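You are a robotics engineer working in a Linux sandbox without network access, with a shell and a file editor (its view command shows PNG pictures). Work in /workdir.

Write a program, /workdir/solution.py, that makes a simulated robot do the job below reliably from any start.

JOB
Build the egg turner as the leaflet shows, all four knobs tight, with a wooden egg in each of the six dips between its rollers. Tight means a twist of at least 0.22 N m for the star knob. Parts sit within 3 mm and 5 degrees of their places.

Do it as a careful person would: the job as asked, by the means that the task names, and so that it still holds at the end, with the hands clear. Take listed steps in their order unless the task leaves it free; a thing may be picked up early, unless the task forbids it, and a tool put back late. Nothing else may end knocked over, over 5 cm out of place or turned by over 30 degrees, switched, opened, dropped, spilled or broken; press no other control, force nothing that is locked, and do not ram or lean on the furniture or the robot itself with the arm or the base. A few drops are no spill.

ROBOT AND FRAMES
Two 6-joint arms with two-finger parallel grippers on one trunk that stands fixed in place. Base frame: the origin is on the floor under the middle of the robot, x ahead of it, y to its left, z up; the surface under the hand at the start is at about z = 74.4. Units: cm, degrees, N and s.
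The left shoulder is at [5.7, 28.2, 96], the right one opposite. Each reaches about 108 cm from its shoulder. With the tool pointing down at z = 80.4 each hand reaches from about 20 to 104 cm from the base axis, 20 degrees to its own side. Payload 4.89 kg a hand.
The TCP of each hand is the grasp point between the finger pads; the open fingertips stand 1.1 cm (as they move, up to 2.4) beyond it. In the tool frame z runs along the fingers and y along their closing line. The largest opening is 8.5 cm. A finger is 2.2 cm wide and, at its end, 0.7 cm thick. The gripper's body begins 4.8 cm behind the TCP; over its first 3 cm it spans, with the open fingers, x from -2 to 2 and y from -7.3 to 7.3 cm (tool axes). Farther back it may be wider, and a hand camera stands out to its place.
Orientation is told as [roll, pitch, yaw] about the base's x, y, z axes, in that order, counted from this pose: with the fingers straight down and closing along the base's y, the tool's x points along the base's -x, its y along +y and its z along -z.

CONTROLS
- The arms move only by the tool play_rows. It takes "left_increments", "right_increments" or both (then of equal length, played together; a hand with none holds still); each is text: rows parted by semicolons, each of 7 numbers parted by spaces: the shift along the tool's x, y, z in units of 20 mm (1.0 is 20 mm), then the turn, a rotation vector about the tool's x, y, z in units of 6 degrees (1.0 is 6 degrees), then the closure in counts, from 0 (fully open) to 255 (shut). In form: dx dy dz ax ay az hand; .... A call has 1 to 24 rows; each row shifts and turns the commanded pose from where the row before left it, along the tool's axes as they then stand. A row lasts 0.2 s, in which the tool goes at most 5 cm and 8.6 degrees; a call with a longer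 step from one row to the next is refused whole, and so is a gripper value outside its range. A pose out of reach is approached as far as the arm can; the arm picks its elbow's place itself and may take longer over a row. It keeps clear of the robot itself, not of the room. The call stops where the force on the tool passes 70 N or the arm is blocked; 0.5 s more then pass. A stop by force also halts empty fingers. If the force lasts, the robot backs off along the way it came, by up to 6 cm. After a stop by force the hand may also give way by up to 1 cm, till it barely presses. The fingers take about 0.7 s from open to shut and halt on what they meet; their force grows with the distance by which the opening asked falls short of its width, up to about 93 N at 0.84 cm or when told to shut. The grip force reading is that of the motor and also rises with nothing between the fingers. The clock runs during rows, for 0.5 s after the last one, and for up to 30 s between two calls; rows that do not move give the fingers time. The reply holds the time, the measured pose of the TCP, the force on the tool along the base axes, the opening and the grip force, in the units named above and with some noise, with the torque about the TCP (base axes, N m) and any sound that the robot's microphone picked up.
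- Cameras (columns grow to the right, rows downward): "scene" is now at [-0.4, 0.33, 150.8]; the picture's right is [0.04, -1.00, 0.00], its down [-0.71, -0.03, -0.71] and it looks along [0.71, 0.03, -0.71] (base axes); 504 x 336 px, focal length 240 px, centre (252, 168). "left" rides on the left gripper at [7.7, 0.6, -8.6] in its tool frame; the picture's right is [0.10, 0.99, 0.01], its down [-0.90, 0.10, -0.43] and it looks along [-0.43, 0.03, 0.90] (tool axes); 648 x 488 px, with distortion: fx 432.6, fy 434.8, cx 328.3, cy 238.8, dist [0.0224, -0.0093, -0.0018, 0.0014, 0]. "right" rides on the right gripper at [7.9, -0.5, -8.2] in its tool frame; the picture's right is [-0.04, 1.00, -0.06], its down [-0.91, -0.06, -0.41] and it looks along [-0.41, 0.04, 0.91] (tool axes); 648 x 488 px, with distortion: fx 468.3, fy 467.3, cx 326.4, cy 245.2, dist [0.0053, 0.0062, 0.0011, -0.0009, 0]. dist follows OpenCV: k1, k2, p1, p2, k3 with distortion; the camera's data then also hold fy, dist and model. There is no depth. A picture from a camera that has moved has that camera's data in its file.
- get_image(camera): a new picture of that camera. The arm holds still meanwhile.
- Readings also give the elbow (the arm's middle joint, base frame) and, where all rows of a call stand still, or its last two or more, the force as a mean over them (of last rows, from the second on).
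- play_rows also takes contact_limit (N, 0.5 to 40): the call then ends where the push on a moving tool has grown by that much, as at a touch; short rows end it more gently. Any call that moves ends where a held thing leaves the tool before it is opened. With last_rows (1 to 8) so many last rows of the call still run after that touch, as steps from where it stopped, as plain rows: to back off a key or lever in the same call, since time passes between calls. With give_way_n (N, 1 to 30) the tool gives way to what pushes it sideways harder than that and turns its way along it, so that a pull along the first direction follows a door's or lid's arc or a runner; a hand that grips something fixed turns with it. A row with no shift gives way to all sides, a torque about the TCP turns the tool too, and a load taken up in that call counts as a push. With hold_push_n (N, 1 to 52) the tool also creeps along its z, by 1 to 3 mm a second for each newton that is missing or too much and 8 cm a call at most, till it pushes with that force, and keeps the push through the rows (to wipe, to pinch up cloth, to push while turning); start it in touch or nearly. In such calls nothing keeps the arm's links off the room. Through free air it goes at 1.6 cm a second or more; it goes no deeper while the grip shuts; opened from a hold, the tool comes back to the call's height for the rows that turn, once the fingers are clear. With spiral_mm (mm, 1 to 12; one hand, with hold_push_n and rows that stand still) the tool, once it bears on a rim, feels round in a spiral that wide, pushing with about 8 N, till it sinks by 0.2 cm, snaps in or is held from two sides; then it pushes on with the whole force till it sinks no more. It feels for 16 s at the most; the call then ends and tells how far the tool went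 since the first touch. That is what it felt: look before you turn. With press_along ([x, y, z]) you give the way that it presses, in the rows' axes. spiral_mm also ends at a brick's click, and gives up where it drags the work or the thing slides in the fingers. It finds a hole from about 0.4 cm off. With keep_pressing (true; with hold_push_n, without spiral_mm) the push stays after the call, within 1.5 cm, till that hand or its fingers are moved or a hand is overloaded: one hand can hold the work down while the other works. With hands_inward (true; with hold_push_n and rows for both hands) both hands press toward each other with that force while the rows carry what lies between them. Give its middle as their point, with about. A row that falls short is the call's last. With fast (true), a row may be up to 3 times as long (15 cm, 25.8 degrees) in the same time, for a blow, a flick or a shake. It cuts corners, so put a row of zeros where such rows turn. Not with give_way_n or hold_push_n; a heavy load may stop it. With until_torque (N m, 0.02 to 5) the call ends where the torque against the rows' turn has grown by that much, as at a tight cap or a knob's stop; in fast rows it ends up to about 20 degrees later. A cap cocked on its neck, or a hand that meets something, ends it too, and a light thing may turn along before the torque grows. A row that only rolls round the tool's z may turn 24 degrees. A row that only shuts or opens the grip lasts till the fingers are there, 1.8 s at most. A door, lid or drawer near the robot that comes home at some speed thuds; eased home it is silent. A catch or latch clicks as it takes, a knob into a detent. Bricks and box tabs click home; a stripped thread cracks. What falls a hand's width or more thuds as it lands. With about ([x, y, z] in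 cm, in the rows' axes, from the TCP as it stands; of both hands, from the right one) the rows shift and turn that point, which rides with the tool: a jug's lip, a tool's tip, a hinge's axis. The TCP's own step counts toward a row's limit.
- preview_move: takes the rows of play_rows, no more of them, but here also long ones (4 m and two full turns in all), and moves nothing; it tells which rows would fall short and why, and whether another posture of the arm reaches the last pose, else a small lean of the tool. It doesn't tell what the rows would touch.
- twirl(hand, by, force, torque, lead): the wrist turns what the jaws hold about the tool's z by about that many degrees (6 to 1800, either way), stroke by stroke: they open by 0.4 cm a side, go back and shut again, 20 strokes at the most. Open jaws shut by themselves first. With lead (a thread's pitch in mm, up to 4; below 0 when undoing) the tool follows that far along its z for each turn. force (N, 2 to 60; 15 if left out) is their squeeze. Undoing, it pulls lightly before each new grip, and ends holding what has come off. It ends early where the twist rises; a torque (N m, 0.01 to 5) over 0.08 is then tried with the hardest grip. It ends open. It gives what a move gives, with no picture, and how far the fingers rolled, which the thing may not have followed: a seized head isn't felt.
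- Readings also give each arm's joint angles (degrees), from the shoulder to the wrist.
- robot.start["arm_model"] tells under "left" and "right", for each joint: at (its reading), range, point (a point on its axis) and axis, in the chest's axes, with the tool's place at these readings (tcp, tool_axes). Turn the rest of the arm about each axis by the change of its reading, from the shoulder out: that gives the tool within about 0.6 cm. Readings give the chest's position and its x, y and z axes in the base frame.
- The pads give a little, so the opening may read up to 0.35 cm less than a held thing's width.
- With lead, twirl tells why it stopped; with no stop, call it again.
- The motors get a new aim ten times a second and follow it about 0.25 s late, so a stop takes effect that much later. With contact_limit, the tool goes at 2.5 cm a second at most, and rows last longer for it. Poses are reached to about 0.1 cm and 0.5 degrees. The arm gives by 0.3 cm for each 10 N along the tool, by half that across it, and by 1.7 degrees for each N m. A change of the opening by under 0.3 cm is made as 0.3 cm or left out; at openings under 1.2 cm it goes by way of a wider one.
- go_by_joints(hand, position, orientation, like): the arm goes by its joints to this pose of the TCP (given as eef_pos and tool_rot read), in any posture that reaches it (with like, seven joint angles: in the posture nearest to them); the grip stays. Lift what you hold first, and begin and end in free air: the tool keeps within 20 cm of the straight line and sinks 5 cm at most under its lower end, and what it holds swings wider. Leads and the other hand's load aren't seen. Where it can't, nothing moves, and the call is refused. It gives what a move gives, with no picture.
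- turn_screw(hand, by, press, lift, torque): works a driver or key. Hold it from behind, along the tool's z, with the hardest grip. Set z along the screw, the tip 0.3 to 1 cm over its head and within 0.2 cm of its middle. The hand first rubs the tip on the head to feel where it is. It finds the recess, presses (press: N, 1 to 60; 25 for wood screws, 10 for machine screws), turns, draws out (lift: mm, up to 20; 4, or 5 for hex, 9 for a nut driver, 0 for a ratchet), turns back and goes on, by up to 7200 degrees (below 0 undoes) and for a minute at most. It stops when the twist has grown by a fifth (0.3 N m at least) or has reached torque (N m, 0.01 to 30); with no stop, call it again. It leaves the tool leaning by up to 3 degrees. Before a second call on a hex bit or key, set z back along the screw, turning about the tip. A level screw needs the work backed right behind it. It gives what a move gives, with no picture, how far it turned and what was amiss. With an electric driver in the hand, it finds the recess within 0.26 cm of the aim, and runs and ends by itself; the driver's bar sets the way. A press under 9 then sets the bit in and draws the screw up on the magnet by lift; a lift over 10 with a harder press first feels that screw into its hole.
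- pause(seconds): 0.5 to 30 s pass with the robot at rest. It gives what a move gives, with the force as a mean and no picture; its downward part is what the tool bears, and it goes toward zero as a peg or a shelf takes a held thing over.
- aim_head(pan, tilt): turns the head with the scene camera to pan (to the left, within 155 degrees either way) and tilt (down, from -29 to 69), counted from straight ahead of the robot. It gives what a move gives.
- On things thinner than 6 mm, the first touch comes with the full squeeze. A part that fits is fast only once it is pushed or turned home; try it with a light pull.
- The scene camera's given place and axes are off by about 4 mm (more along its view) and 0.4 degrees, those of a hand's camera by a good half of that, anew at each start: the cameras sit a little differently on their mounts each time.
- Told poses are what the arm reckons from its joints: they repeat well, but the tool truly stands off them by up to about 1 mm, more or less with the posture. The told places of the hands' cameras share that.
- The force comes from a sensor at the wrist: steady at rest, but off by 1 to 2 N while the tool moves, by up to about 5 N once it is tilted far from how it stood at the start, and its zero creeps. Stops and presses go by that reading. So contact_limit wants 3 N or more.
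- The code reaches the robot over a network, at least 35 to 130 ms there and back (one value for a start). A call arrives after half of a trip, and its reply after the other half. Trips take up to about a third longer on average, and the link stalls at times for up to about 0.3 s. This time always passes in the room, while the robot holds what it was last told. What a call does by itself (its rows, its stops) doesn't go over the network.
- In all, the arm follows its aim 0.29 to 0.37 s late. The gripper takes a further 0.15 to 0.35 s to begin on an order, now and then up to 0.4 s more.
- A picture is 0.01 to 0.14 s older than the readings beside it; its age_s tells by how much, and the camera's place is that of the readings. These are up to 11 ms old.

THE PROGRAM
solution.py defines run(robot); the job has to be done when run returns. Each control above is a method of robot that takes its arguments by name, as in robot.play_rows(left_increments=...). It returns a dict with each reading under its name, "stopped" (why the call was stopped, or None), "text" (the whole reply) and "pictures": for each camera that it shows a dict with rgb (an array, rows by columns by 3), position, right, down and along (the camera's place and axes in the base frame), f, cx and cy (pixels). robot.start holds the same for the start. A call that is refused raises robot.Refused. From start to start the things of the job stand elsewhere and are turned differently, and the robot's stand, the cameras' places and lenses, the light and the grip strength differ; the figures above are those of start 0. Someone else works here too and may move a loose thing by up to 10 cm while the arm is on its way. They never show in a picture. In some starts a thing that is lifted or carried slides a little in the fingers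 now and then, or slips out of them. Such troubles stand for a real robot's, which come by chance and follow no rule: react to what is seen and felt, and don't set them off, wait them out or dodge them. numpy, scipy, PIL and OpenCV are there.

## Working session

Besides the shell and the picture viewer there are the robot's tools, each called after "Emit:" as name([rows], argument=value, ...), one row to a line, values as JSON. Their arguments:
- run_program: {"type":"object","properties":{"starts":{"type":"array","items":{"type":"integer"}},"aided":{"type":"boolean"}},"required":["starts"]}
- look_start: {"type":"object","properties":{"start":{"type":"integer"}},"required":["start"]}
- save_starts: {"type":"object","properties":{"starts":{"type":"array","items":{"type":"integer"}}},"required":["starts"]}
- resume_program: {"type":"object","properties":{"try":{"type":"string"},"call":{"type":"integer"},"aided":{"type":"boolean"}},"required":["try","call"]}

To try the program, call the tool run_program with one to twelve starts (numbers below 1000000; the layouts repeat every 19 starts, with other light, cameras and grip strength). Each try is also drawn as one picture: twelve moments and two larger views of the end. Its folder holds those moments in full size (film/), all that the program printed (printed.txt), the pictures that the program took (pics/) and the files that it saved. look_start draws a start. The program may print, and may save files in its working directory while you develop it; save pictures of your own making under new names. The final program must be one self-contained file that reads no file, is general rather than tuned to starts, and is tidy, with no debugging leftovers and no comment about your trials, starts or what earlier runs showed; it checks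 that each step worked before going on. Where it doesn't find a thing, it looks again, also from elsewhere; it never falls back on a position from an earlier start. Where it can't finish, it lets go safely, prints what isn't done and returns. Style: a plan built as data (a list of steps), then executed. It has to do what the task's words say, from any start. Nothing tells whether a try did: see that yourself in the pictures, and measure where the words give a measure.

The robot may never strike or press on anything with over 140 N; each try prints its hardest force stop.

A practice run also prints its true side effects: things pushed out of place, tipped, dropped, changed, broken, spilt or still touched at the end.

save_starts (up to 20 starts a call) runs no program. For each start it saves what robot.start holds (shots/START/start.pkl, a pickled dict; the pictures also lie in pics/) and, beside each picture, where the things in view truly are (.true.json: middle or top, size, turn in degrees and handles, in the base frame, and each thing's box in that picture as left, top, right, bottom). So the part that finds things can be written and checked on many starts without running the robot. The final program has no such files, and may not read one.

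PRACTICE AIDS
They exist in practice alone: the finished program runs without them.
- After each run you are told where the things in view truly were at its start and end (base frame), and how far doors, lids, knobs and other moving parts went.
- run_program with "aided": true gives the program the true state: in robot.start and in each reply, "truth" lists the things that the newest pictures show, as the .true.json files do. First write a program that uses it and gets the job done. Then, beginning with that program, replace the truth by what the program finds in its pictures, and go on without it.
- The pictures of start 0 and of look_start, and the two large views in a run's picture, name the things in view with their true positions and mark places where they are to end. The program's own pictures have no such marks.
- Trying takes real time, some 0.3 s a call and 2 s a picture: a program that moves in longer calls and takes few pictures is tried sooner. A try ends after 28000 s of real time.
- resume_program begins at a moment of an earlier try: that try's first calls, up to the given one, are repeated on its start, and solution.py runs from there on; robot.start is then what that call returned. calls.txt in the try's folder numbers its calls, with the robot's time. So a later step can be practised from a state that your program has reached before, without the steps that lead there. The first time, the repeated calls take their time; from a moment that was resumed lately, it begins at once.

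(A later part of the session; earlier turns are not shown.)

```bash
cd /workdir && cat src/50_bench.py src/60_holds.py
```

```text
# ---------------------------------------------------------------- what is where

SURE = 0.8  # the share of its edges that leaves no doubt of a find


@dataclass(eq=False)
class Thing:
    kind: Kind
    pose: np.ndarray
    fallen: bool = False  # whether it lies on another face, or on something else than the table

    def shape(self):
        return self.kind.shape.moved(self.pose)

    def middle(self):
        corners = self.kind.shape.corners()
        return carry(self.pose, (corners.min(0) + corners.max(0)) / 2)

    def overlaps(self, other):
        """Whether two finds are of one and the same thing."""
        return all((np.abs(carry(turn(yaw=-yaw_of(pose)), other.middle() - self.middle())[:2]) < self.kind.room).all()
                   for pose in (self.pose, other.pose))


def best_views(views, shape, pose, number):
    """The views that show most of the shape."""
    points = carry(pose, shape.edges[:, :3])[None]
    return sorted(views, key=lambda view: -sample(view.clear, view.project(points)).mean()
                  + 0.005 * np.linalg.norm(place_of(view.pose - pose)))[:number]


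class Bench:
    """What is known of the table and the things on it."""

    def __init__(self):
        self.scale = 1.0
        self.kit = make_kit(self.scale)
        self.board = None
        self.first = None    # where the board stood at first
        self.bare = None     # a map of the distance to anything but bare table
        self.inland = None   # a map of the distance to the table's edge
        self.loose = []      # things on the table, in the base frame
        self.seated = {}     # parts by their seats, in the board's frame

    @property
    def table(self):
        return self.board[2, 3]

    @property
    def back(self):
        """The x beyond which the leaflet stands."""
        return self.first[0, 3] + 11.4 * self.scale

    @property
    def front(self):
        """The middle of the board's near edge, with x pointing across the board."""
        return min((self.board @ turn(yaw=yaw) @ shift(-11.4 * self.scale) for yaw in (90, -90)),
                   key=lambda pose: pose[0, 3])

    def sized(self, seat):
        return shift(*(self.scale * np.array(seat[:3]))) @ turn(yaw=seat[3])

    def place(self, seat):
        return self.board @ self.sized(seat)

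    def offset(self, seat):
        """How far a seated part lies off its place, in the seat's axes."""
        return place_of(inv(self.sized(seat)) @ self.seated[seat].pose)

    def seated_shape(self, without=None):
        return sum((thing.shape() for thing in self.seated.values() if thing is not without), Shape())

    def clutter(self, without=None):
        built = (self.kit["board"].shape + self.seated_shape(without)).bulk().moved(self.board)
        return sum((thing.shape().bulk() for thing in self.loose if thing is not without), built)

    def obstacles(self, without=None):
        leaflet = block(3, 30, -40, 40, 3, 35).moved(shift(self.back, self.first[1, 3], self.table))
        return self.clutter(without) + leaflet

    def summit(self):
        return self.clutter().corners()[:, 2].max()

    def find_board(self, views, height, sized):
        """Search the views for the board; until it is sized, also for its size and the table's height.

        The last two views, which it is fitted to, have to be from one camera.
        """
        kind = self.kit["board"]
        parts = [(tone, round(z + thing.pose[2, 3]), weight / 2, outline @ thing.pose[:2, :2].T + thing.pose[:2, 3])
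                 for thing in self.seated.values() for tone, z, weight, outline in thing.kind.patches]
        places = likely_poses(replace(kind, patches=kind.patches + parts), views, height)
        slack = kind.slack if sized else (1, 1, 0.5, 0, 0, 3, 0.05)
        fits = [fit_shape(kind.shape + self.seated_shape(), pose @ change, views[-2:], slack, (24, 12, 6, 3, 2))
                for pose, *_ in itertools.islice(places, 3) for change in kind.tries]
        fit = max((fit for fit in fits if fit.count > 100), key=lambda fit: fit.support, default=None)
        if not fit or fit.support < (0.65 if self.seated else 0.8):
            raise Trouble("the base board was not found")
        self.board = fit.pose
        self.resize(fit.scale)

    def resize(self, factor):
        self.scale *= factor
        if factor != 1:
            self.kit = make_kit(self.scale)

    def calibrate(self, camera, views, board_top):
        """Learn a camera's seat, its tool's lean and the kit's size from views of the board, whose top was felt."""
        slack = (1, 1, 0, 0, 0, 3, 0.05, 0.3, 0.3, 0.3, 0.4, 0.4, 0.4, 0.2, 0.2)
        for spans in ((16, 8, 4, 3), (4, 3, 2)):
            board = at_height(self.board, board_top - BOARD_TOP * self.scale)
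            fit = fit_shape(self.kit["board"].shape, board, views, slack, spans)
            self.board, camera.seat = fit.pose, camera.seat @ fit.seat
            camera.bias[3:5] += fit.lean
            self.resize(fit.scale)
        if fit.support < 0.7:
            raise Trouble("the views of the board do not agree")

    def track_board(self, *choices):
        """Follow the board's small moves, by the first list of views that shows it well.

        The parts on it help to find it, but have some play.
        """
        own, seated = self.kit["board"].shape, self.seated_shape()
        for views in choices:
            whole = max((fit_shape(own + seated, self.board, views, (0.1, 0.1, 0, 0, 0, 0.5), spans)
                         for spans in ((10, 5, 3), (40, 20, 10, 5, 3))), key=lambda fit: fit.support)
            if whole.support > 0.6:
                moved = apart(whole.pose, self.board) > 0.2 or angle_between(whole.pose, self.board) > 0.7
                fit = fit_shape(own + seated.bulk(), whole.pose if moved else self.board, views,
                                (0.03, 0.03, 0, 0, 0, 0.1), (6, 3, 2))
                note("board", whole.support, fit.support, fit.count, inv(self.board) @ fit.pose)
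                self.board = fit.pose
                return
        raise Trouble("the board is not where it was")

    def check_seat(self, kind, seat, views):
        """Enter a seat as filled or as empty, by what the views show there."""
        known, home = self.seated.get(seat), self.sized(seat)
        around = (self.kit["board"].shape + self.seated_shape(known)).near(place_of(home), kind.size + 6)
        poses = [known.pose] if known else [raised(home, z) for z in np.arange(0, kind.proud + 0.1, 0.4)]
        slack = (1, 1, 0.02 if len(poses) == 1 else 0.3, 0, *kind.slack[4:])
        fit = max((fit_shape(kind.shape + around.moved(inv(start)), self.board @ start, views, slack, (8, 4, 2))
                   for start in (pose @ turn(yaw=yaw) for pose in poses for yaw in kind.ways)),
                  key=lambda fit: fit.support)
        off = place_of(inv(self.board @ home) @ fit.pose)
        note("   seat", kind.name, seat[:2], bool(known), fit.support, fit.count, inv(self.board @ home) @ fit.pose)
        if fit.count < 12:
            return
        if fit.support > (0.5 if known else SURE - 0.05) and abs(off[0]) < kind.play + 0.3 and abs(off[1]) < 0.3:
            self.seated[seat] = Thing(kind, inv(self.board) @ fit.pose)
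        elif known:
            del self.seated[seat]

    def search(self, kind, views, known, height, pitches, slack):
        """Fit a kind, lying on any face, wherever the views show its colours and nothing is known yet."""
        def possible(pose):
            thing = Thing(kind, pose)
            middle = thing.middle()[None]
            return (on_map(self.inland, middle) > 0 and around.distance(middle) > 0.2
                    and not any(map(thing.overlaps, known)))

        def finds_at(pose):
            near = best_views(views, kind.shape, pose @ kind.tries[0], 3)
            starts = [pose @ turn(pitch=pitch) @ change for change in kind.tries for pitch in pitches]
            for lie in [turn(), *kind.falls]:
                fit = max((fit_shape(kind.shape, start @ lie, near[:2], slack, (12, 5, 2), start) for start in starts),
                          key=lambda fit: fit.support)
                if fit.support > 0.45 and possible(fit.pose):
                    hiding = around.near(place_of(fit.pose), kind.size + 3).moved(inv(fit.pose))
                    fit = fit_shape(kind.shape + hiding, fit.pose, near, slack, (4, 2), fit.axes)
                    thing = Thing(kind, kind.steadied(fit.pose), fallen=lie[2, 2] < 1)
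                    yield fit.support * fit.count / (fit.count + 8) - 0.02 * thing.fallen, thing

        around, finds = self.obstacles(), []
        places = ([pose for pose in poses if possible(pose @ kind.tries[0])]
                  for poses in likely_poses(kind, views, self.table + kind.rest + height))
        for poses in itertools.islice(filter(None, places), kind.number - len(known) + 3):
            for pose in poses:
                here = list(finds_at(pose))
                finds += here
                if any(score > SURE for score, _ in here):
                    break
        return finds

    def find(self, kind, views):
        """Enter the loose things of a kind: first those that lie on the table, then any that lean on others."""
        def surest(least):
            things = list(seated)
            for score, thing in sorted(finds, key=lambda pair: -pair[0]):
                if score > least and len(things) < kind.number and not any(map(thing.overlaps, things)):
                    things.append(thing)
                    thing.score = score
            return things

        def doubt(leaning):
            propped = self.clutter().distance(leaning.shape().edges[:, :3]) < 0.7
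            return 0.06 if propped else 0.16

        self.loose = [thing for thing in self.loose if thing.kind is not kind]
        seated = [Thing(kind, self.board @ thing.pose) for thing in self.seated.values() if thing.kind is kind]
        if len(seated) == kind.number:
            return
        finds = self.search(kind, views, seated, 0, [0], kind.slack)
        free = np.maximum(kind.slack, (1, 1, 1, 0 if kind.rolls else 5, 5, 5))
        for height in (0, 2, 4, 6):
            if len(surest(SURE)) < kind.number and (kind.falls or kind.rolls):
                finds += [(score - doubt(thing), replace(thing, fallen=True))
                          for score, thing in self.search(kind, views, surest(SURE), height, [-7, 0, 7], free)]
        self.scored = finds
        self.loose += surest(0.6)[len(seated):]

    def take_stock(self, views):
        """Map the table and find the loose things on it."""
        bare = cv2.medianBlur(np.max([values for values, _ in map_layers(views, TABLE, self.table)], 0), 3) > 0.5
        self.bare = depth_inside(bare)
        _, labels, sizes, _ = cv2.connectedComponentsWithStats(np.uint8(self.bare > 1))
        cells = np.argwhere((labels > 0) & (sizes[labels, cv2.CC_STAT_AREA] > 100 / CELL ** 2))
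        top = cv2.fillConvexPoly(np.zeros(bare.shape, np.uint8), cv2.convexHull(np.int32(cells[:, ::-1])), 1)
        self.inland = depth_inside(cv2.dilate(top, np.ones((9, 9))))
        self.loose = []
        for kind in self.kit.values():
            if kind.name != "board":
                self.find(kind, views)


def depth_inside(mask):
    return CELL * cv2.distanceTransform(np.uint8(mask), cv2.DIST_L2, 5)


def on_map(layer, points):
    return sample(layer, ((points[..., :2] - MAP[0, 0]) / CELL)[None, :, ::-1])[0]


# ---------------------------------------------------------------- choosing how to hold a part

DETOUR = 5.0         # what it costs to pass a part to the other hand, or to set it down on the way
STAND_OFF = 9.0      # from where one hand comes to take a part from the other
SWING = 7.5          # the angle between the poses of a turning stroke


@dataclass
class Grip:
    """A way to take a part. Its frame lies between the pads, with y along their closing line and z toward the hand."""
    frame: np.ndarray
    width: float
    depth: float         # how far the fingertips pass the frame's origin
    floor: float         # how far their corners may pass it when the hand leans
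    cost: float = 0.0
    drop: float = 0.0    # how far over its seat the part is let go, to keep the fingers clear
    leans: range = range(-48, 49, 6)

    def tool(self, scale, lean):
        sine, cosine = np.sin(np.radians(abs(lean))), np.cos(np.radians(lean))
        depth = min(self.depth, (scale * self.floor - 1.1 * sine) / cosine)
        return scaled(self.frame, scale) @ turn(pitch=-lean) @ shift(z=tip_length(scale * self.width) - depth) @ DOWN


@dataclass(eq=False)
class Hold:
    """How a hand holds a part."""
    arm: Arm
    kind: Kind
    grip: Grip
    tool: np.ndarray           # the tool's pose in the part's frame
    width: float
    origin: np.ndarray = None  # where the part was taken from


@dataclass(eq=False)
class Visit:
    """A hand's coming to a place of a part, to take it from there or to leave it there."""
    hold: Hold
    thing: Thing
    opening: float
    tools: list      # the tool's poses there
    around: Shape
    strain: float    # what the visit costs at least

    @cached_property
    def cost(self):
        room = self.around.distance(np.vstack([carry(tool, gripper_points(self.opening)) for tool in self.tools]))
        return self.strain + 0.5 * ramp(room, 0.8, 0.3) + 2 * ramp(room, 0.3, 0) + 20 * ramp(room, 0, -0.8)


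@dataclass
class Transfer:
    """A way to move a thing."""
    taking: Visit
    leaving: Visit
    cost: float
    meeting: np.ndarray = None  # the pose at which the thing changes hands, if it does
    staged: bool = False        # whether it is only set down, to be taken anew


@lru_cache
def gripper_points(opening):
    """Points on the outside of the fingers, the gripper and its camera, in the tool frame."""
    half, tip = opening / 2, tip_length(opening)
    outline = [(1.1, half, tip), (1.1, half + 0.7, tip), (1.1, half + 1.5, tip - 0.7),
               (1.1, half + 1.6, tip - 2.0), (1.1, half + 1.8, tip - 3.4), (2.0, half + 2.4, tip - 4.8),
               (2.0, half / 2 + 5.2, -4.8), (2.0, 2.5, -4.8), (2.0, 0.0, -4.8)]
    fingers = [(x, side * y, z) for width, y, z in outline for x in (-width, 0, width) for side in (-1, 1)]
    return np.array(fingers + list(itertools.product(np.arange(-8, 11.1, 1.0), (-2, 0, 2), (-8.0, -11.0))))


@lru_cache
def gripper_shape(opening):
    fingers = Shape(solids=[hull(points) for points in finger_solids(opening)])
    return fingers + block(-4.5, 4.5, -5, 5, -30, -6) + block(-8, 11, -2.5, 2.5, -13, -7.5)


def list_holds(bench, arms, kind, grips):
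    return [Hold(arm, kind, grip, grip.tool(bench.scale, lean), bench.scale * grip.width)
            for arm in arms for grip in grips for lean in grip.leans]


def list_visits(bench, around, holds, thing, gaps, rise=2.5, sweep=(0,), cost=0.0, seating=False):
    """The visits that the arms can make to a thing, turning it through the sweep and lifting it by the rise."""
    around = around.near(thing.middle(), 25)
    poses = [thing.pose @ turn(yaw=-angle) for angle in sweep]
    for hold in holds:
        arm, tools = hold.arm, [raised(pose @ hold.tool, seating * hold.grip.drop) for pose in poses]
        tilt = tilt_of(tools[0] @ DOWN)
        if tilt > 55 or not all(arm.reaches(tool) for tool in [raised(tools[0], rise), *tools]):
            continue
        points = gripper_points(hold.width)
        if (carry(tools[0], points)[:, 2] + 0.1 * (points[:, 2] - tip_length(hold.width))).min() > bench.table:
            stretch, (_, _, _, spin) = arm.posture(tools[0])
            strain = (cost + hold.grip.cost + (tilt / 28) ** 2 + seating * 6 * ramp(tilt, 34, 48)
                      + (spin / 280) ** 2 + 0.4 * ramp(stretch, 65, STRETCH))
            for gap in gaps:
                yield Visit(hold, thing, hold.width + 2 * gap, tools, around, strain + max(gaps) - gap)


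def direct_transfer(takings, leavings):
    """The easiest transfer with one hand, or None."""
    by_hold = {}
    for leaving in leavings:
        by_hold.setdefault(leaving.hold, []).append(leaving)
    pairs = [(taking, leaving) for taking in takings for leaving in by_hold.get(taking.hold, ())]
    best = None
    for taking, leaving in sorted(pairs, key=lambda pair: pair[0].strain + pair[1].strain):
        if best and taking.strain + leaving.strain >= best.cost:
            break
        if not best or taking.cost + leaving.cost < best.cost:
            best = Transfer(taking, leaving, taking.cost + leaving.cost)
    return best


def find_meeting(bench, giving, taking):
    """A pose of the part, high over the table, at which both hands can hold it and come and go; or None."""
    def strain(pose):
        if not all(hold.arm.reaches(pose @ hold.tool) for hold in holds):
            return np.inf
        return sum(((hold.arm.posture(pose @ hold.tool)[1] / [180, 100, 66, 200]) ** 2).sum() for hold in holds)

    def way_is_free(pose, hold, other):
        arm, points = hold.arm, gripper_points(hold.width + 2.5)
        solids = (hold.kind.shape + gripper_shape(other.width).moved(other.tool)).moved(pose)
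        waiting = pose @ hold.tool @ shift(z=-STAND_OFF)
        return arm.reaches(waiting) and all(arm.reaches(tool) and solids.distance(carry(tool, points)) > 2
                                            for tool in arm.line(arm.rest, waiting, 3))

    holds = giving, taking
    middle = shift(*(-place_of(giving.tool + taking.tool) / 2))
    turns = [turn(*angles) @ middle
             for angles in itertools.product(range(0, 360, 15), range(-75, 76, 15), range(0, 360, 15))]
    turns = [pose for pose in turns if all(hold.arm.side * hold.arm.wrist(pose @ hold.tool)[1] > 12 for hold in holds)]
    for before in (5, 12, 20):
        for pose in sorted((shift(bench.front[0, 3] - before, 0, 110) @ pose for pose in turns), key=strain)[:10]:
            if strain(pose) < np.inf and way_is_free(pose, giving, taking) and way_is_free(pose, taking, giving):
                return pose
    return None


def relayed_transfer(bench, takings, leavings):
    """The easiest transfer from one hand to the other, or None."""
    def best_of_each_hold(visits):
        likely = sorted(visits, key=lambda visit: visit.strain)[:1500]
        return {visit.hold: visit for visit in sorted(likely, key=lambda visit: -visit.cost)}.values()

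    transfers = []
    for taking, leaving in itertools.product(best_of_each_hold(takings), best_of_each_hold(leavings)):
        first, second = taking.hold, leaving.hold
        facing = -first.tool[:3, 2] @ second.tool[:3, 2]
        if (first.arm is not second.arm and facing < 0.93
                and np.linalg.norm(first.arm.wrist(first.tool) - second.arm.wrist(second.tool)) > 28):
            cost = DETOUR + taking.cost + leaving.cost + 2 * ramp(facing, 0.7, 0.93)
            transfers.append(Transfer(taking, leaving, cost))
    transfers = sorted(transfers, key=lambda transfer: transfer.cost)[:3000]
    for transfer in transfers:
        first, second = transfer.taking.hold, transfer.leaving.hold
        points = carry(inv(first.tool) @ second.tool, gripper_points(second.width + 1.5))
        room = gripper_shape(first.width + 0.6).distance(points)
        transfer.cost += 3 * ramp(room, 4, 0) + 3 * ramp(room, 0.3, 0) if room > -0.1 else np.inf
    for transfer in sorted(transfers, key=lambda transfer: transfer.cost)[:40]:
        if transfer.cost < np.inf:
            transfer.meeting = find_meeting(bench, transfer.taking.hold, transfer.leaving.hold)
            if transfer.meeting is not None:
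                return transfer
    return None


def easiest(*transfers):
    return min(filter(None, transfers), key=lambda transfer: transfer.cost, default=None)


def free_spots(bench, kind):
    """Poses at which a thing could be set down, those nearest to the robot's middle first."""
    points = kind.shape.edges[::10, :3]
    spots = [shift(x, y, bench.table + kind.rest) @ turn(yaw=yaw)
             for x, y in MAP[::12, ::12][bench.bare[::12, ::12] > 2.5] for yaw in range(0, 360, 45)]
    spots = [spot for spot in spots if on_map(bench.bare, carry(spot, points)).min() > 1.5]
    if len(bench.seated) < 2:
        spots += [bench.place((0, ROLLER_ROW, BOARD_TOP, yaw)) for yaw in (0, 180)]
    return sorted(spots, key=lambda spot: spot[0, 3] + abs(spot[1, 3]))


def choose_transfer(bench, arms, step, seat, things, misses):
    """The easiest way to bring one of the things to the seat, or None. Tool poses that missed before are shunned."""
    def takings_of(thing):
        return list(list_visits(bench, bench.obstacles(thing), holds + rescues, thing, (0.3, 0.55)))

    def any_transfer(ends):
        direct = direct_transfer(takings, ends)
        return direct if direct and direct.cost < DETOUR else easiest(direct, relayed_transfer(bench, takings, ends))

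    kind, around = bench.kit[step.kind], bench.obstacles()
    holds, rescues = (list_holds(bench, arms, kind, grips) for grips in (step.grips, step.rescues))
    takings = sum(map(takings_of, things), [])
    for visit, miss in itertools.product(takings, misses):
        visit.strain += 3 * (apart(visit.tools[0], miss) < 1.5 and angle_between(visit.tools[0], miss) < 25)
    leavings = [visit for change, cost in step.turns
                for visit in list_visits(bench, around, holds, Thing(kind, bench.place(seat) @ change), (0.3,),
                                         step.hover * bench.scale, step.sweep, cost, seating=True)]
    best = any_transfer(leavings)
    if kind.rolls or best and best.cost < DETOUR + 2:
        return best
    stops = []
    for spot in free_spots(bench, kind)[:16]:
        onward = direct_transfer(takings_of(Thing(kind, spot)), leavings)
        if onward and onward.cost < DETOUR + 1:
            stops += list_visits(bench, around, holds, Thing(kind, spot, fallen=True), (0.3,), cost=onward.cost + 2)
    staged = any_transfer(stops)
    return easiest(best, staged and replace(staged, staged=True))


def choose_visit(bench, arms, grips, seat, spans=(0,)):
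    """The easiest visit to a seated part, to turn it clockwise through one of the spans."""
    seated = bench.seated[seat]
    holds, around = list_holds(bench, arms, seated.kind, grips), bench.obstacles(seated)
    visits = [visit for span in spans
              for visit in list_visits(bench, around, holds, Thing(seated.kind, bench.board @ seated.pose), (0.3, 0.6),
                                       sweep=np.arange(0, span + 1, SWING), cost=-span / 100)]
    if not visits:
        raise Trouble(f"the {seated.kind.name} is out of reach")
    return min(sorted(visits, key=lambda visit: visit.strain)[:200], key=lambda visit: visit.cost)


def choose_rest(bench, hold):
    """Where a held part can be set down: where it came from, or else on a free spot."""
    for spot in [hold.origin, *free_spots(bench, hold.kind)]:
        if tilt_of(spot @ hold.tool @ DOWN) < 60 and hold.arm.reaches(spot @ hold.tool):
            return spot
    return levelled(hold.origin)
```

```bash
cd /workdir && cat src/70_job.py
```

```text
# ---------------------------------------------------------------- the job

TABLE_HEIGHT = 74.4      # roughly; the true height is felt
LONGEST_DRAW = 4.2       # by which the board may be drawn nearer
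HEAVIEST = 3.5           # N; no loose part weighs as much
SNUG = 0.12              # N m at which a knob begins to bear
TIGHT = 0.28             # N m; the mean of four readings has to pass it, well over the 0.22 that is asked
THREAD_LEAD, LONGEST_THREAD = 0.1, 1.1
PATIENCE = 6             # setbacks in a row
MOST_ROUNDS = 70         # tasks and setbacks in all
OVERVIEW = [(56, 42, 0), (68, 52, 12), (66, 26, 12), (58, 5, 3)]   # x, y to the arm's side, lean
BOARD_VIEWS = [(-1, -4, 0, 70), (-5, 0, 8, 0), (2, 10, 5, -90)]    # the same from the board's front, and yaw
NEAR_MISSES = [(0, 0), (0, 0), (1, 0), (-1, 0), (0, 1), (0, -1)]   # where to try next, in steps of 1.3 mm


class Job:
    """The robot at work."""

    def __init__(self, robot):
        link = Link(robot)
        self.arms = [Arm(link, name) for name in ("right", "left")]
        self.bench = Bench()
        self.setbacks = 0        # since the last task that went well
        self.misses = []         # tool poses at which nothing could be taken
        self.nudges = Counter()
        self.finished = set()    # the seats of the tight knobs
        self.drawn = False       # whether the board has been drawn nearer

    # moving about

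    def other(self, arm):
        return self.arms[arm is self.arms[0]]

    def route(self, arm, target):
        """Waypoints that lead over everything on the table and swing clear of the leaflet."""
        if self.bench.first is None:
            return [target]
        points = gripper_points(arm.asked)
        if arm.hold:
            points = np.vstack([points, carry(inv(arm.hold.tool), arm.hold.kind.shape.corners())])
        swept = np.vstack([points @ pose[:3, :3].T for pose in [arm.aim, *arm.path([target], 4.5)]])
        height = self.bench.summit() + 2 - swept[:, 2].min()
        start, end = (at_height(pose, max(pose[2, 3], height)) for pose in (arm.aim, target))
        if angle_between(start, end) < 3 and apart(start, end) < 4:
            return [start, end, target]
        limit = self.bench.back - swept[:, 0].max()
        return [start, *(shift(min(0, limit - pose[0, 3])) @ pose for pose in (start, end)), end, target]

    def park(self, arm):
        if apart(arm.aim, arm.rest) > 1 and not arm.pressing:
            arm.go(*self.route(arm, arm.rest))

    def travel(self, arm, target):
        self.park(self.other(arm))
        arm.go(*self.route(arm, target), step=3.0 if arm.hold else 4.5)

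    # looking

    def look_from(self, arm, poses):
        views = []
        for pose in poses:
            self.travel(arm, pose)
            views.append(arm.look())
        return views

    def overview(self, arm):
        """Views of the arm's half of the table; after each setback, from other places."""
        elsewhere = shift(*(4 * ring(5)[2 * self.setbacks % 5] * (self.setbacks > 1)))
        return self.look_from(arm, [elsewhere @ stance(x, arm.side * y, 112, lean) for x, y, lean in OVERVIEW])

    def board_views(self, arm):
        return self.look_from(arm, [self.bench.front @ stance(x, arm.side * y, 26, lean, arm.side * yaw)
                                    for x, y, lean, yaw in BOARD_VIEWS])

    def near_views(self, point):
        arm = max(self.arms, key=lambda arm: arm.side * point[1])
        return self.look_from(arm, [shift(*point) @ turn(yaw=yaw) @ stance(-6, 0, 13, 15) for yaw in (-65, 0, 65)])

    def touch_board(self, arm, x, y):
        """Set shut fingers on the board, x from its front and y to the arm's side. Gives the height of its top."""
        spot = self.bench.front @ scaled(stance(x, y * arm.side, BOARD_TOP), self.bench.scale)
        spot = arm.within_reach(raised(spot, tip_length(0) + 3))
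        arm.asked = 0
        self.travel(arm, spot)
        if not arm.feel(raised(spot, -5.5), 4, step=0.15):
            raise Trouble("the board was not felt where it was seen")
        return arm.pose[2, 3] - tip_length(0)

    def survey(self):
        """Find the board, learn both cameras on it, and find the loose things."""
        bench, views, boards = self.bench, {}, {}
        for arm in self.arms:
            self.free_hand(arm)
        for arm in self.arms:
            arm.camera = Camera()
            arm.aim = arm.pose
            views[arm] = self.overview(arm)
            arm.camera.table = table_colour(views[arm])
        bench.find_board([view for wide in views.values() for view in wide[-2:]], TABLE_HEIGHT, sized=False)
        bench.first = bench.board
        for arm in self.arms[::-1]:
            top = self.touch_board(arm, 3.5, 1.0)
            self.free_hand(arm)
            views[arm] += self.board_views(arm)
            bench.calibrate(arm.camera, views[arm][-5:], top)
            boards[arm], arm.aim = bench.board, amended(arm.aim, arm.camera.bias)
        for arm in self.arms:
            arm.camera.bias[:3] = place_of(bench.board - boards[arm])
            arm.aim = shift(*arm.camera.bias[:3]) @ arm.aim
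        bench.take_stock(sum(views.values(), []))

    def take_stock(self, step):
        """After a setback: free the hands and see anew where everything is."""
        bench, kind = self.bench, self.bench.kit[step.kind]
        for arm in sorted(self.arms, key=lambda arm: bool(arm.hold)):
            self.free_hand(arm)
        wide = [self.overview(arm) for arm in self.arms]
        try:
            bench.track_board([views[-1] for views in wide])
        except Trouble:
            bench.find_board(wide[0][-2:] + wide[1][-2:], bench.table, sized=True)
        close = self.board_views(self.arms[1])
        bench.track_board(close)
        self.check_seats(step, close)
        for seat in set(step.seats) - set(bench.seated):
            bench.check_seat(kind, seat, close)
        before, views = bench.loose, wide[0] + wide[1] + close
        bench.take_stock(views)
        moved = [thing for thing in bench.loose if thing.kind is kind
                 and not any(apart(thing.pose, old.pose) < 0.4 for old in before)]
        if moved:
            bench.find(kind, views + [view for thing in moved for view in self.near_views(thing.middle())])
        note("stock", [(t.kind.name, t.score, t.fallen, t.pose) for t in bench.loose if t.kind is kind], len(bench.loose))

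    def check_seats(self, step, views):
        """Check the seated parts that the step may have shifted."""
        for seat, thing in list(self.bench.seated.items()):
            if thing.kind.name in (step.kind, step.shifts) and seat not in self.finished:
                self.bench.check_seat(thing.kind, seat, views)

    def review(self, step, arm):
        """Look the turner over after a piece of work."""
        bench, count = self.bench, len(self.bench.seated)
        views = self.look_from(arm, [bench.front @ stance(2, 0, 29, 14)])
        bench.track_board(views)
        self.check_seats(step, views)
        if len(bench.seated) < count:
            raise Trouble("a part is not in its seat")

    # taking and letting go

    def follow(self, thing, view):
        """Update a loose thing's pose from a view."""
        hiding = self.bench.clutter(thing).near(thing.middle(), thing.kind.size).moved(inv(thing.pose))
        slack = np.array(thing.kind.slack) / 8
        fit = fit_shape(thing.kind.shape + hiding, thing.pose, [view], slack, axes=levelled(thing.pose))
        note("follow", thing.kind.name, fit.support, fit.count, inv(thing.pose) @ fit.pose)
        if fit.support < 0.55:
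            raise Trouble(f"the {thing.kind.name} is no longer where it was")
        thing.pose = fit.pose

    def grasp(self, hold, pose, squeeze):
        """Feel the way to the part at this pose and close the fingers on it; draw back if it isn't there."""
        arm, start, opening = hold.arm, hold.arm.aim, hold.arm.asked
        if not arm.feel(pose @ hold.tool, 6, step=0.35):
            width = arm.grip(hold.width - squeeze)
            note("width", width, hold.width)
            if -0.35 < width - hold.width < 0.45:
                return
            arm.grip(opening)
        note("missed", inv(pose @ hold.tool) @ arm.pose)
        arm.go(start, step=1.0)
        raise Trouble(f"the {hold.kind.name} could not be gripped")

    def take(self, step, visit):
        hold, arm, thing = visit.hold, visit.hold.arm, visit.thing
        self.misses.append(visit.tools[0])
        self.travel(arm, backed(thing.pose @ hold.tool, 11))
        self.follow(thing, arm.look())
        arm.asked = visit.opening
        arm.go(backed(thing.pose @ hold.tool, 11), backed(thing.pose @ hold.tool, 3.5), step=1.5)
        self.follow(thing, arm.look())
        arm.go(backed(thing.pose @ hold.tool, 3.0))
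        tare = arm.weigh()
        self.grasp(hold, thing.pose, step.squeeze)
        arm.hold, hold.origin = hold, thing.pose
        if arm.is_held_fast(tare, HEAVIEST, [0.6]):
            self.let_go(arm, visit.opening)
            raise Trouble(f"the {thing.kind.name} does not come free")
        self.misses.pop()
        self.bench.loose.remove(thing)
        arm.go(raised(arm.aim, 2.4), step=0.8)

    def hand_over(self, step, transfer):
        """Pass the held part to the other hand."""
        giving, taking = transfer.taking.hold, transfer.leaving.hold
        giver, taker = giving.arm, taking.arm

        def waiting():
            return giver.pose @ inv(giving.tool) @ taking.tool @ shift(z=-STAND_OFF)

        self.travel(giver, transfer.meeting @ giving.tool)
        self.inspect(giving)
        taker.asked = taking.width + min(3.0, taking.kind.size)
        taker.go(waiting(), step=3.0)
        self.check_hold(giving, self.look_across(giver), (0.05, 0.05, 0.02, 0, 0.3, 0))
        self.grasp(taking, giver.pose @ inv(giving.tool), step.squeeze)
        if taker.opening - taking.width < giver.opening - giving.width - 0.12:
            taker.grip(taking.width + 1.5)
            taker.go(waiting(), taker.rest, step=2.0)
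            raise Trouble(f"the other hand got no firm hold of the {taking.kind.name}")
        giver.hold, taker.hold, taking.origin = None, taking, giving.origin
        giver.grip(giving.width + 0.8)
        giver.go(giver.aim @ shift(z=-STAND_OFF), step=1.0)
        giver.go(giver.rest, step=3.0)
        giver.grip(WIDE_OPEN)

    def let_go(self, arm, opening):
        arm.hold = None
        arm.grip(opening)
        arm.go(backed(arm.aim, 4), step=1.0)
        arm.asked = WIDE_OPEN
        arm.go(raised(arm.aim, 5), step=1.5)

    def set_down(self, arm, spot):
        hold = arm.hold
        self.travel(arm, raised(spot @ hold.tool, 4))
        arm.feel(raised(spot @ hold.tool, -0.6), 5, step=0.2)
        self.let_go(arm, hold.width + 0.7)

    def free_hand(self, arm):
        """Set down what the hand holds, and take it clear of the work."""
        if arm.hold:
            self.set_down(arm, choose_rest(self.bench, arm.hold))
        elif arm.asked == 0:
            arm.pressing = False
            arm.go(raised(arm.aim, 11), step=1.5)
        elif arm.asked < WIDE_OPEN and arm.aim[2, 3] < self.bench.summit() + 8:
            self.let_go(arm, arm.opening + 0.8)
        arm.asked = WIDE_OPEN

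    # seating

    def check_hold(self, hold, view, slack):
        """Correct the hold by a view of the held part, and leave the part out of that view."""
        shape, tool = hold.kind.shape.moved(inv(hold.tool)), hold.arm.pose
        fit = fit_shape(shape, tool, [view], slack)
        if fit.support < 0.75:
            slack = np.maximum(slack, (0, 0, 0.05, 0, 0, 0))
            slid = max((fit_shape(shape, tool @ shift(x) @ turn(pitch=pitch), [view], slack)
                        for x in np.arange(-0.9, 1, 0.3) for pitch in ((-12, -6, 0, 6, 12) if slack[4] else (0,))),
                       key=lambda fit: fit.support * fit.count)
            fit = slid if slid.support > fit.support + 0.15 else fit
        note("in hand", fit.support, fit.count, inv(tool) @ fit.pose)
        if fit.support > 0.45 and fit.count > 15:
            hold.tool, tool = hold.tool @ inv(fit.pose) @ tool, fit.pose
        view.cover([carry(tool, shape.corners())])

    def look_across(self, arm):
        """A view of what the arm holds, from the other hand."""
        view = self.other(arm).look()
        body = np.vstack([gripper_points(arm.opening), gripper_points(WIDE_OPEN) - [0, 0, 15]])
        view.cover([carry(arm.pose, body)])
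        return view

    def inspect(self, hold):
        """See from both hands how a held part sits in the fingers. Gives the two views."""
        across, before = self.look_across(hold.arm), hold.tool
        if hold.kind.size > 5:
            self.check_hold(hold, across, (0.1, 0.1, 0.1, 0, 2, 0))
            hold.tool = before @ turn(pitch=rotation_vector(inv(before) @ hold.tool)[1])
        own = hold.arm.look()
        self.check_hold(hold, own, hold.kind.held)
        return own, across

    def line_up(self, step, hold, goal):
        """Bring the held part over its goal on the board, by views that show both.

        Where the arm's reach asks for it, the part stays aslant; it turns in the fingers as it settles.
        """
        arm, bench = hold.arm, self.bench

        def over(height):
            return raised(bench.board @ goal @ hold.tool, height)

        aside = 3 * unit(over(0)[:3, 0] * [1, 1, 0])
        self.travel(arm, shift(*aside * (aside[0] < 1.5)) @ over(17 - goal[2, 3]))
        own, across = self.inspect(hold)
        bench.track_board([own], [own, across])
        slants = [slant for slant in range(-step.slant, step.slant + 1)
                  if apart(arm.within_reach(over(0) @ turn(pitch=slant)), over(0)) < 0.15]
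        if not slants:
            self.misses.append(hold.origin @ hold.tool)
            raise Trouble(f"the {hold.kind.name} cannot be seated as it is held")
        slant = turn(pitch=min(slants, key=abs))
        hover = step.hover * bench.scale + hold.kind.size * abs(slant[0, 2])
        arm.go(over(14 - goal[2, 3]) @ slant, over(hover) @ slant, step=1.5)
        self.check_hold(hold, arm.look(), Kind.held)
        hold.tool = hold.tool @ slant
        arm.go(over(hover))

    def lower(self, hold, goal):
        """Lower the held part by feel; tells whether it got home."""
        arm, home, drop = hold.arm, goal @ hold.tool, hold.grip.drop
        for force in (5, 10):
            touched = arm.feel(raised(home, drop or -0.4), force, step=0.2)
            note("lowered", touched, arm.pose[2, 3] - home[2, 3])
            if arm.pose[2, 3] < home[2, 3] + drop + 0.45:
                return True
        return False

    def start_thread(self, hold, goal):
        """Set the held knob on its stud and turn it a little; tells whether it then resists a light pull."""
        arm, home = hold.arm, goal @ hold.tool
        tare = arm.weigh()
        arm.feel(raised(home, 0.4), 4, step=0.1)
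        note("felt", (arm.aim - home)[2, 3])
        arm.play([raised(goal, -0.08) @ turn(yaw=-SWING * k) @ inv(goal) @ arm.aim for k in range(9)])
        note("touch", (arm.pose - home)[2, 3])
        return arm.is_held_fast(tare, 1.8, [0.1, 0.2, 0.3])

    def draw_board(self, arm):
        """Draw the board toward the robot by the rail in the hand, as far as the table is bare."""
        bench, way, self.drawn = self.bench, 0.5, True
        ahead = np.array([(-0.5, y * bench.scale, 0) for y in np.linspace(-16, 16, 65)])
        while way < LONGEST_DRAW and on_map(bench.bare, carry(bench.front @ shift(-way), ahead)).min() > 0.1:
            way += 0.1
        start = arm.pose
        arm.feel(shift(*(-way * bench.front[:3, 0])) @ arm.aim, 20, step=0.4)
        bench.board = shift(*place_of(arm.pose - start)[:2]) @ bench.board
        note("draw", way, apart(start, arm.pose))

    # the tasks

    def mount(self, step, seat):
        """Bring a loose part to its seat; one that has fallen goes first."""
        bench, kind = self.bench, self.bench.kit[step.kind]
        things = [thing for thing in bench.loose if thing.kind is kind]
        choices = (choose_transfer(bench, self.arms, step, seat, some, self.misses)
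                   for some in ([thing for thing in things if thing.fallen], things) if some)
        transfer = next(filter(None, choices), None)
        if not transfer:
            raise Trouble(f"no {kind.name} was found that can be taken")
        hold, arm = transfer.leaving.hold, transfer.leaving.hold.arm
        goal = inv(bench.board) @ transfer.leaving.thing.pose
        note("hold", kind.name, seat, arm.name, hold.tool @ DOWN, transfer.cost, transfer.meeting)
        self.take(step, transfer.taking)
        if transfer.meeting is not None:
            self.hand_over(step, transfer)
        if transfer.staged:
            self.set_down(arm, transfer.leaving.thing.pose)
            bench.loose.append(transfer.leaving.thing)
            return
        for x, y in 0.13 * np.array(NEAR_MISSES):
            self.line_up(step, hold, goal @ shift(x, y))
            height, tare = arm.aim[2, 3], arm.weigh()
            if step.lower(self, hold, bench.board @ goal @ shift(x, y)):
                break
            if arm.is_held_fast(tare, HEAVIEST, [0.6]) or arm.feel(at_height(arm.aim, height), 8, step=0.2):
                break  # it sticks on its studs; the review tells whether it then slides home
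        else:
            raise Trouble(f"the {kind.name} does not go into its seat")
        if not self.drawn:
            self.draw_board(arm)
        left = inv(bench.board) @ arm.pose @ inv(hold.tool) if step.finish else goal
        bench.seated[seat] = Thing(kind, levelled(left))
        self.let_go(arm, transfer.leaving.opening)
        self.review(step, arm)

    def nudge(self, step, seat):
        """Slide a seated part lengthwise to its place."""
        bench = self.bench
        self.nudges[seat] += 1
        visit = choose_visit(bench, self.arms, step.grips, seat)
        arm, move = visit.hold.arm, -bench.offset(seat)[0] * bench.place(seat)[:3, 0]
        note("nudge", step.kind, seat, bench.offset(seat), arm.name, visit.cost)
        self.grasp(visit.hold, self.come_to(visit)[0] @ inv(visit.hold.tool), step.squeeze)
        arm.feel(shift(*move) @ arm.aim, 15, step=0.1)
        bench.seated[seat].pose = shift(*(move @ bench.board[:3, :3])) @ bench.seated[seat].pose
        self.let_go(arm, visit.opening)
        self.review(step, arm)

    def come_to(self, visit):
        """Come over a seated part, with a last look at the board. Gives the visit's poses, moved with the board."""
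        arm, before = visit.hold.arm, self.bench.board
        self.travel(arm, raised(visit.tools[0], 11))
        own = arm.look()
        self.bench.track_board([own], [own, self.look_across(arm)])
        tools = [self.bench.board @ inv(before) @ tool for tool in visit.tools]
        arm.asked = visit.opening
        arm.go(raised(tools[0], 11), raised(tools[0], 3), step=1.5)
        return tools

    def turn_knob(self, arm, stroke, idle, twists):
        """Turn the gripped knob through a stroke; tells whether it got tight.

        Once it resists, it is turned bit by bit, and the twist after each bit is added to twists.
        """
        ahead = stroke[1:]
        while ahead:
            if twists and max(twists[-4:]) >= SNUG:
                arm.play([ahead.pop(0)])
                twists.append(arm.torque() - idle)
                note("   torque", twists[-1])
            elif arm.play(ahead[::-2][::-1], until_torque=SNUG):
                twists.append(SNUG)
                note("   torque", "stop")
                ahead = ahead[np.argmin([angle_between(pose, arm.aim) for pose in ahead]) + 1:]
            else:
                break
            if sum(twists[-4:]) / 4 > TIGHT:
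                return True
            if sum(torque > SNUG for torque in twists) > 20:
                raise Trouble("the knob does not get tight")
        return False

    def tighten(self, step, seat):
        """Run a knob down and tighten it by the torque at the wrist, while the other hand holds the board down."""
        bench = self.bench
        arm = max(self.arms, key=lambda arm: arm.side * (bench.place(seat) - bench.board)[1, 3])
        visit = choose_visit(bench, [arm], step.grips, seat, (180, 120, 60))
        hold, helper, height = visit.hold, self.other(arm), bench.offset(seat)[2]
        note("stroke", arm.name, len(visit.tools), hold.tool @ DOWN, visit.cost, height)
        self.touch_board(helper, 10, 14.5)
        helper.press(15)
        visit.opening = hold.width + 1.2
        knob = self.come_to(visit)[0] @ inv(hold.tool)
        angles = np.arange(2 * len(visit.tools) - 1) * SWING / 2
        idle, twists = [arm.torque()], []
        self.grasp(hold, knob, step.squeeze)
        for sunk in np.arange(0, LONGEST_THREAD, THREAD_LEAD * angles[-1] / 360):
            stroke = [raised(knob, -min(sunk, height)) @ turn(yaw=-angle) @ hold.tool for angle in angles]
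            bench.seated[seat].pose = inv(bench.board) @ stroke[0] @ inv(hold.tool)
            if self.turn_knob(arm, stroke, np.mean(idle[-8:]), twists):
                break
            arm.grip(visit.opening)
            arm.play(stroke[::-4], fast=True)
            arm.recount()
            idle.append(arm.reading("ft_torque")[2])
            if arm.grip(hold.width - step.squeeze, stroke[0]) < hold.width - 0.4:
                raise Trouble("the knob is off its stud")
        else:
            raise Trouble("the knob does not get tight")
        note("tight", height - sunk, arm.opening, np.std(idle))
        self.finished.add(seat)
        self.let_go(arm, visit.opening)
        self.free_hand(helper)
        self.review(step, arm)

    def tasks(self, plan):
        """What is still to be done, in order."""
        bench = self.bench
        for step in plan:
            for seat in sorted(step.seats, key=lambda seat: bench.place(seat)[:2, 3] @ step.order):
                if seat not in bench.seated:
                    yield Job.mount, step, seat
                elif abs(bench.offset(seat)[0]) > step.leeway and self.nudges[seat] < 4:
                    yield Job.nudge, step, seat
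                elif step.finish and seat not in self.finished:
                    yield step.finish, step, seat

    def carry_out(self, plan):
        """Work through the plan. After a setback, look at everything anew and go on from there."""
        step = plan[0]
        for _ in range(MOST_ROUNDS):
            try:
                if self.bench.bare is None:
                    self.survey()
                elif self.setbacks:
                    self.take_stock(step)
                tasks = list(self.tasks(plan))
                if not tasks:
                    return
                task, step, seat = tasks[0]
                task(self, step, seat)
                self.setbacks = 0
            except Trouble as trouble:
                print(f"Setback: {trouble}.")
                self.setbacks += 1
                if self.setbacks > PATIENCE:
                    return

    def stand_down(self):
        """Let go safely and take the hands clear."""
        for action, arm in itertools.product((self.free_hand, self.park), self.arms):
            try:
                action(arm)
            except Trouble as trouble:
                print(f"Setback: {trouble}.")
```

```bash
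cd /workdir && cat src/80_plan.py
```

```text
# ---------------------------------------------------------------- the plan

@dataclass(eq=False)
class Step:
    text: str
    kind: str
    seats: list               # x, y, z and yaw in the board's frame
    order: tuple              # the seats are filled in this direction (x and y of the base frame)
    turns: list               # the turns at which the part fits its seat, each with how much it is disliked
    hover: float              # the height over the seat at which the part is still free
    squeeze: float            # by how much the opening asked falls short of the part's width
    grips: list
    rescues: list = ()        # more grips, for a part that lies on another face
    shifts: str = ""          # the kind of seated part that this step may shift
    leeway: float = np.inf    # how far off its place, lengthwise, the part may be left
    slant: int = 1            # how far from level the part may be as it comes down
    sweep: tuple = (0,)       # the angles through which the part is turned as it is seated
    lower: callable = Job.lower
    finish: callable = None


def side_grips(costs, z, width, depth, floor, drop=0.0, roll=0):
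    """Grips across a long part, best with the camera over its nearer end."""
    return [Grip(shift(end * x, 0, z) @ turn(roll=roll) @ turn(yaw=yaw), width, depth, floor,
                 cost + (1.5 if (end < 0) != (yaw == 0) else 0), drop)
            for x, cost in costs.items() for end in (-1, 1) for yaw in (0, 180)]


def round_grips(places, rolls, width, depth, floor, drop=0.0):
    """Grips across a round part, best from straight above."""
    return [Grip(shift(x) @ turn(roll=roll) @ turn(yaw=yaw), width, depth, floor, abs(roll) / 30, drop)
            for x in places for roll in rolls for yaw in (0, 180)]


BOTH_WAYS = [(turn(), 0.0), (turn(yaw=180), 0.0)]
ROWS = (PLAIN_ROW, POST_ROW)
ROLLS = (0, -16, 16, -8, 8)

PLAN = [
    Step("two rails over the studs, notches up", "rail",
         seats=[(0, y, BOARD_TOP, 0) for y in ROWS], order=(1, 0), turns=BOTH_WAYS, hover=6.3, squeeze=1.0,
         grips=side_grips({7.6: 0, 11.4: 0.5, 5.2: 0.7, 1.0: 2}, 2.6, 1.8, 1.0, 1.3),
         rescues=[*side_grips({6.2: 0, 12: 1, 0.1: 0}, 1.8, 3.6, 0.6, 0.65, roll=90),
                  *side_grips({6.2: 0, 12: 1, 0.1: 0}, 1.8, 3.6, 0.6, 0.65, roll=-90),
                  *side_grips({6.2: 0, 12: 1, 0.1: 0}, 1.0, 1.8, 1.0, 1.3, roll=180)]),
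    Step("four rollers in the notches, wheels by the posts", "roller",
         seats=[(x, ROLLER_ROW, AXLE_HEIGHT, 90) for x in NOTCHES], order=(0, -1),
         turns=[(turn(roll=roll), 0.0) for roll in ROLLS], hover=3.2, squeeze=0.8,
         grips=round_grips((-WAIST, WAIST), ROLLS, 3.63, 0.9, 1.4), leeway=0.17, slant=15),
    Step("two keeper strips over the studs", "strip",
         seats=[(0, y, RAIL_TOP, 0) for y in ROWS], order=(1, 0), turns=BOTH_WAYS, hover=2.7, squeeze=1.0,
         grips=[*side_grips({6.2: 0, 0.1: 2}, 0.55, 1.8, 0.35, 0.35, drop=0.6),
                *side_grips({13.0: 0.5}, 0.55, 1.8, 0.35, 0.35)],
         rescues=side_grips({6.2: 0, 12: 1, 0.1: 0}, 0.55, 1.1, 0.6, 0.65, roll=90), shifts="roller"),
    Step("four star knobs, tight", "knob",
         seats=[(x, y, STRIP_TOP, 0) for x in (-STUD_X, STUD_X) for y in ROWS], order=(-1, -2),
         turns=[(turn(yaw=yaw), 0.0) for yaw in range(0, 360, 30)], hover=1.8, squeeze=1.0,
         grips=[Grip(shift(z=1.8) @ turn(yaw=yaw), 3.0 if yaw % 60 else 2.65, 0.65, 1.1, yaw % 60 / 15)
                for yaw in range(0, 360, 30)],
         rescues=[*(Grip(shift(z=-0.2) @ turn(0, 90, yaw), 1.8, 0.8, 1.0, leans=(0,)) for yaw in range(0, 360, 30)),
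                  *(Grip(shift(z=0.35) @ turn(180, 0, yaw), 1.8, 0.6, 0.7) for yaw in range(30, 360, 60))],
         shifts="roller", sweep=(0, 30, 60), lower=Job.start_thread, finish=Job.tighten),
    Step("the push bar in the posts, handle up", "bar",
         seats=[(0, BAR_ROW, 6.2, 0)], order=(1, 0), turns=BOTH_WAYS, hover=2.1, squeeze=0.8,
         grips=[*side_grips({3.2: 0, 10.2: 0.8}, 0.6, 1.2, 0.45, 0.45),
                *(Grip(shift(z=2.3) @ turn(yaw=yaw), 1.62, 0.5, 0.95, 1.0) for yaw in (90, -90))],
         rescues=[grip for roll in (90, -90, 180)
                  for grip in side_grips({4.5: 0, 10.2: 1}, 0.6, 1.2, 0.6, 0.8, roll=roll)],
         shifts="roller", leeway=0.17, slant=8),
    Step("an egg in each dip", "egg",
         seats=[(x, ROLLER_ROW + y + 0.22, AXLE_HEIGHT + 1.7, 90) for x in (-6.2, 0, 6.2) for y in (-WAIST, WAIST)],
         order=(-4, -1), turns=[(turn(roll, 0, yaw), yaw / 90) for roll in ROLLS[:3] for yaw in (0, 180)],
         hover=2.5, squeeze=0.5, shifts="bar",
         grips=[*round_grips((-0.25,), ROLLS[:3], 3.96, 0.85, 1.0, drop=1.05),
                *(Grip(turn(yaw=yaw), 5.28, 0.85, 1.0, 3.0, drop=0.5) for yaw in (90, -90))]),
]


def run(robot):
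    job = Job(robot)
    try:
        job.carry_out(PLAN)
    finally:
        job.stand_down()
    undone = PLAN if job.bench.bare is None else dict.fromkeys(step for _, step, _ in job.tasks(PLAN))
    print("\n".join(f"Not done: {step.text}." for step in undone) or "The egg turner is built and loaded.")
```

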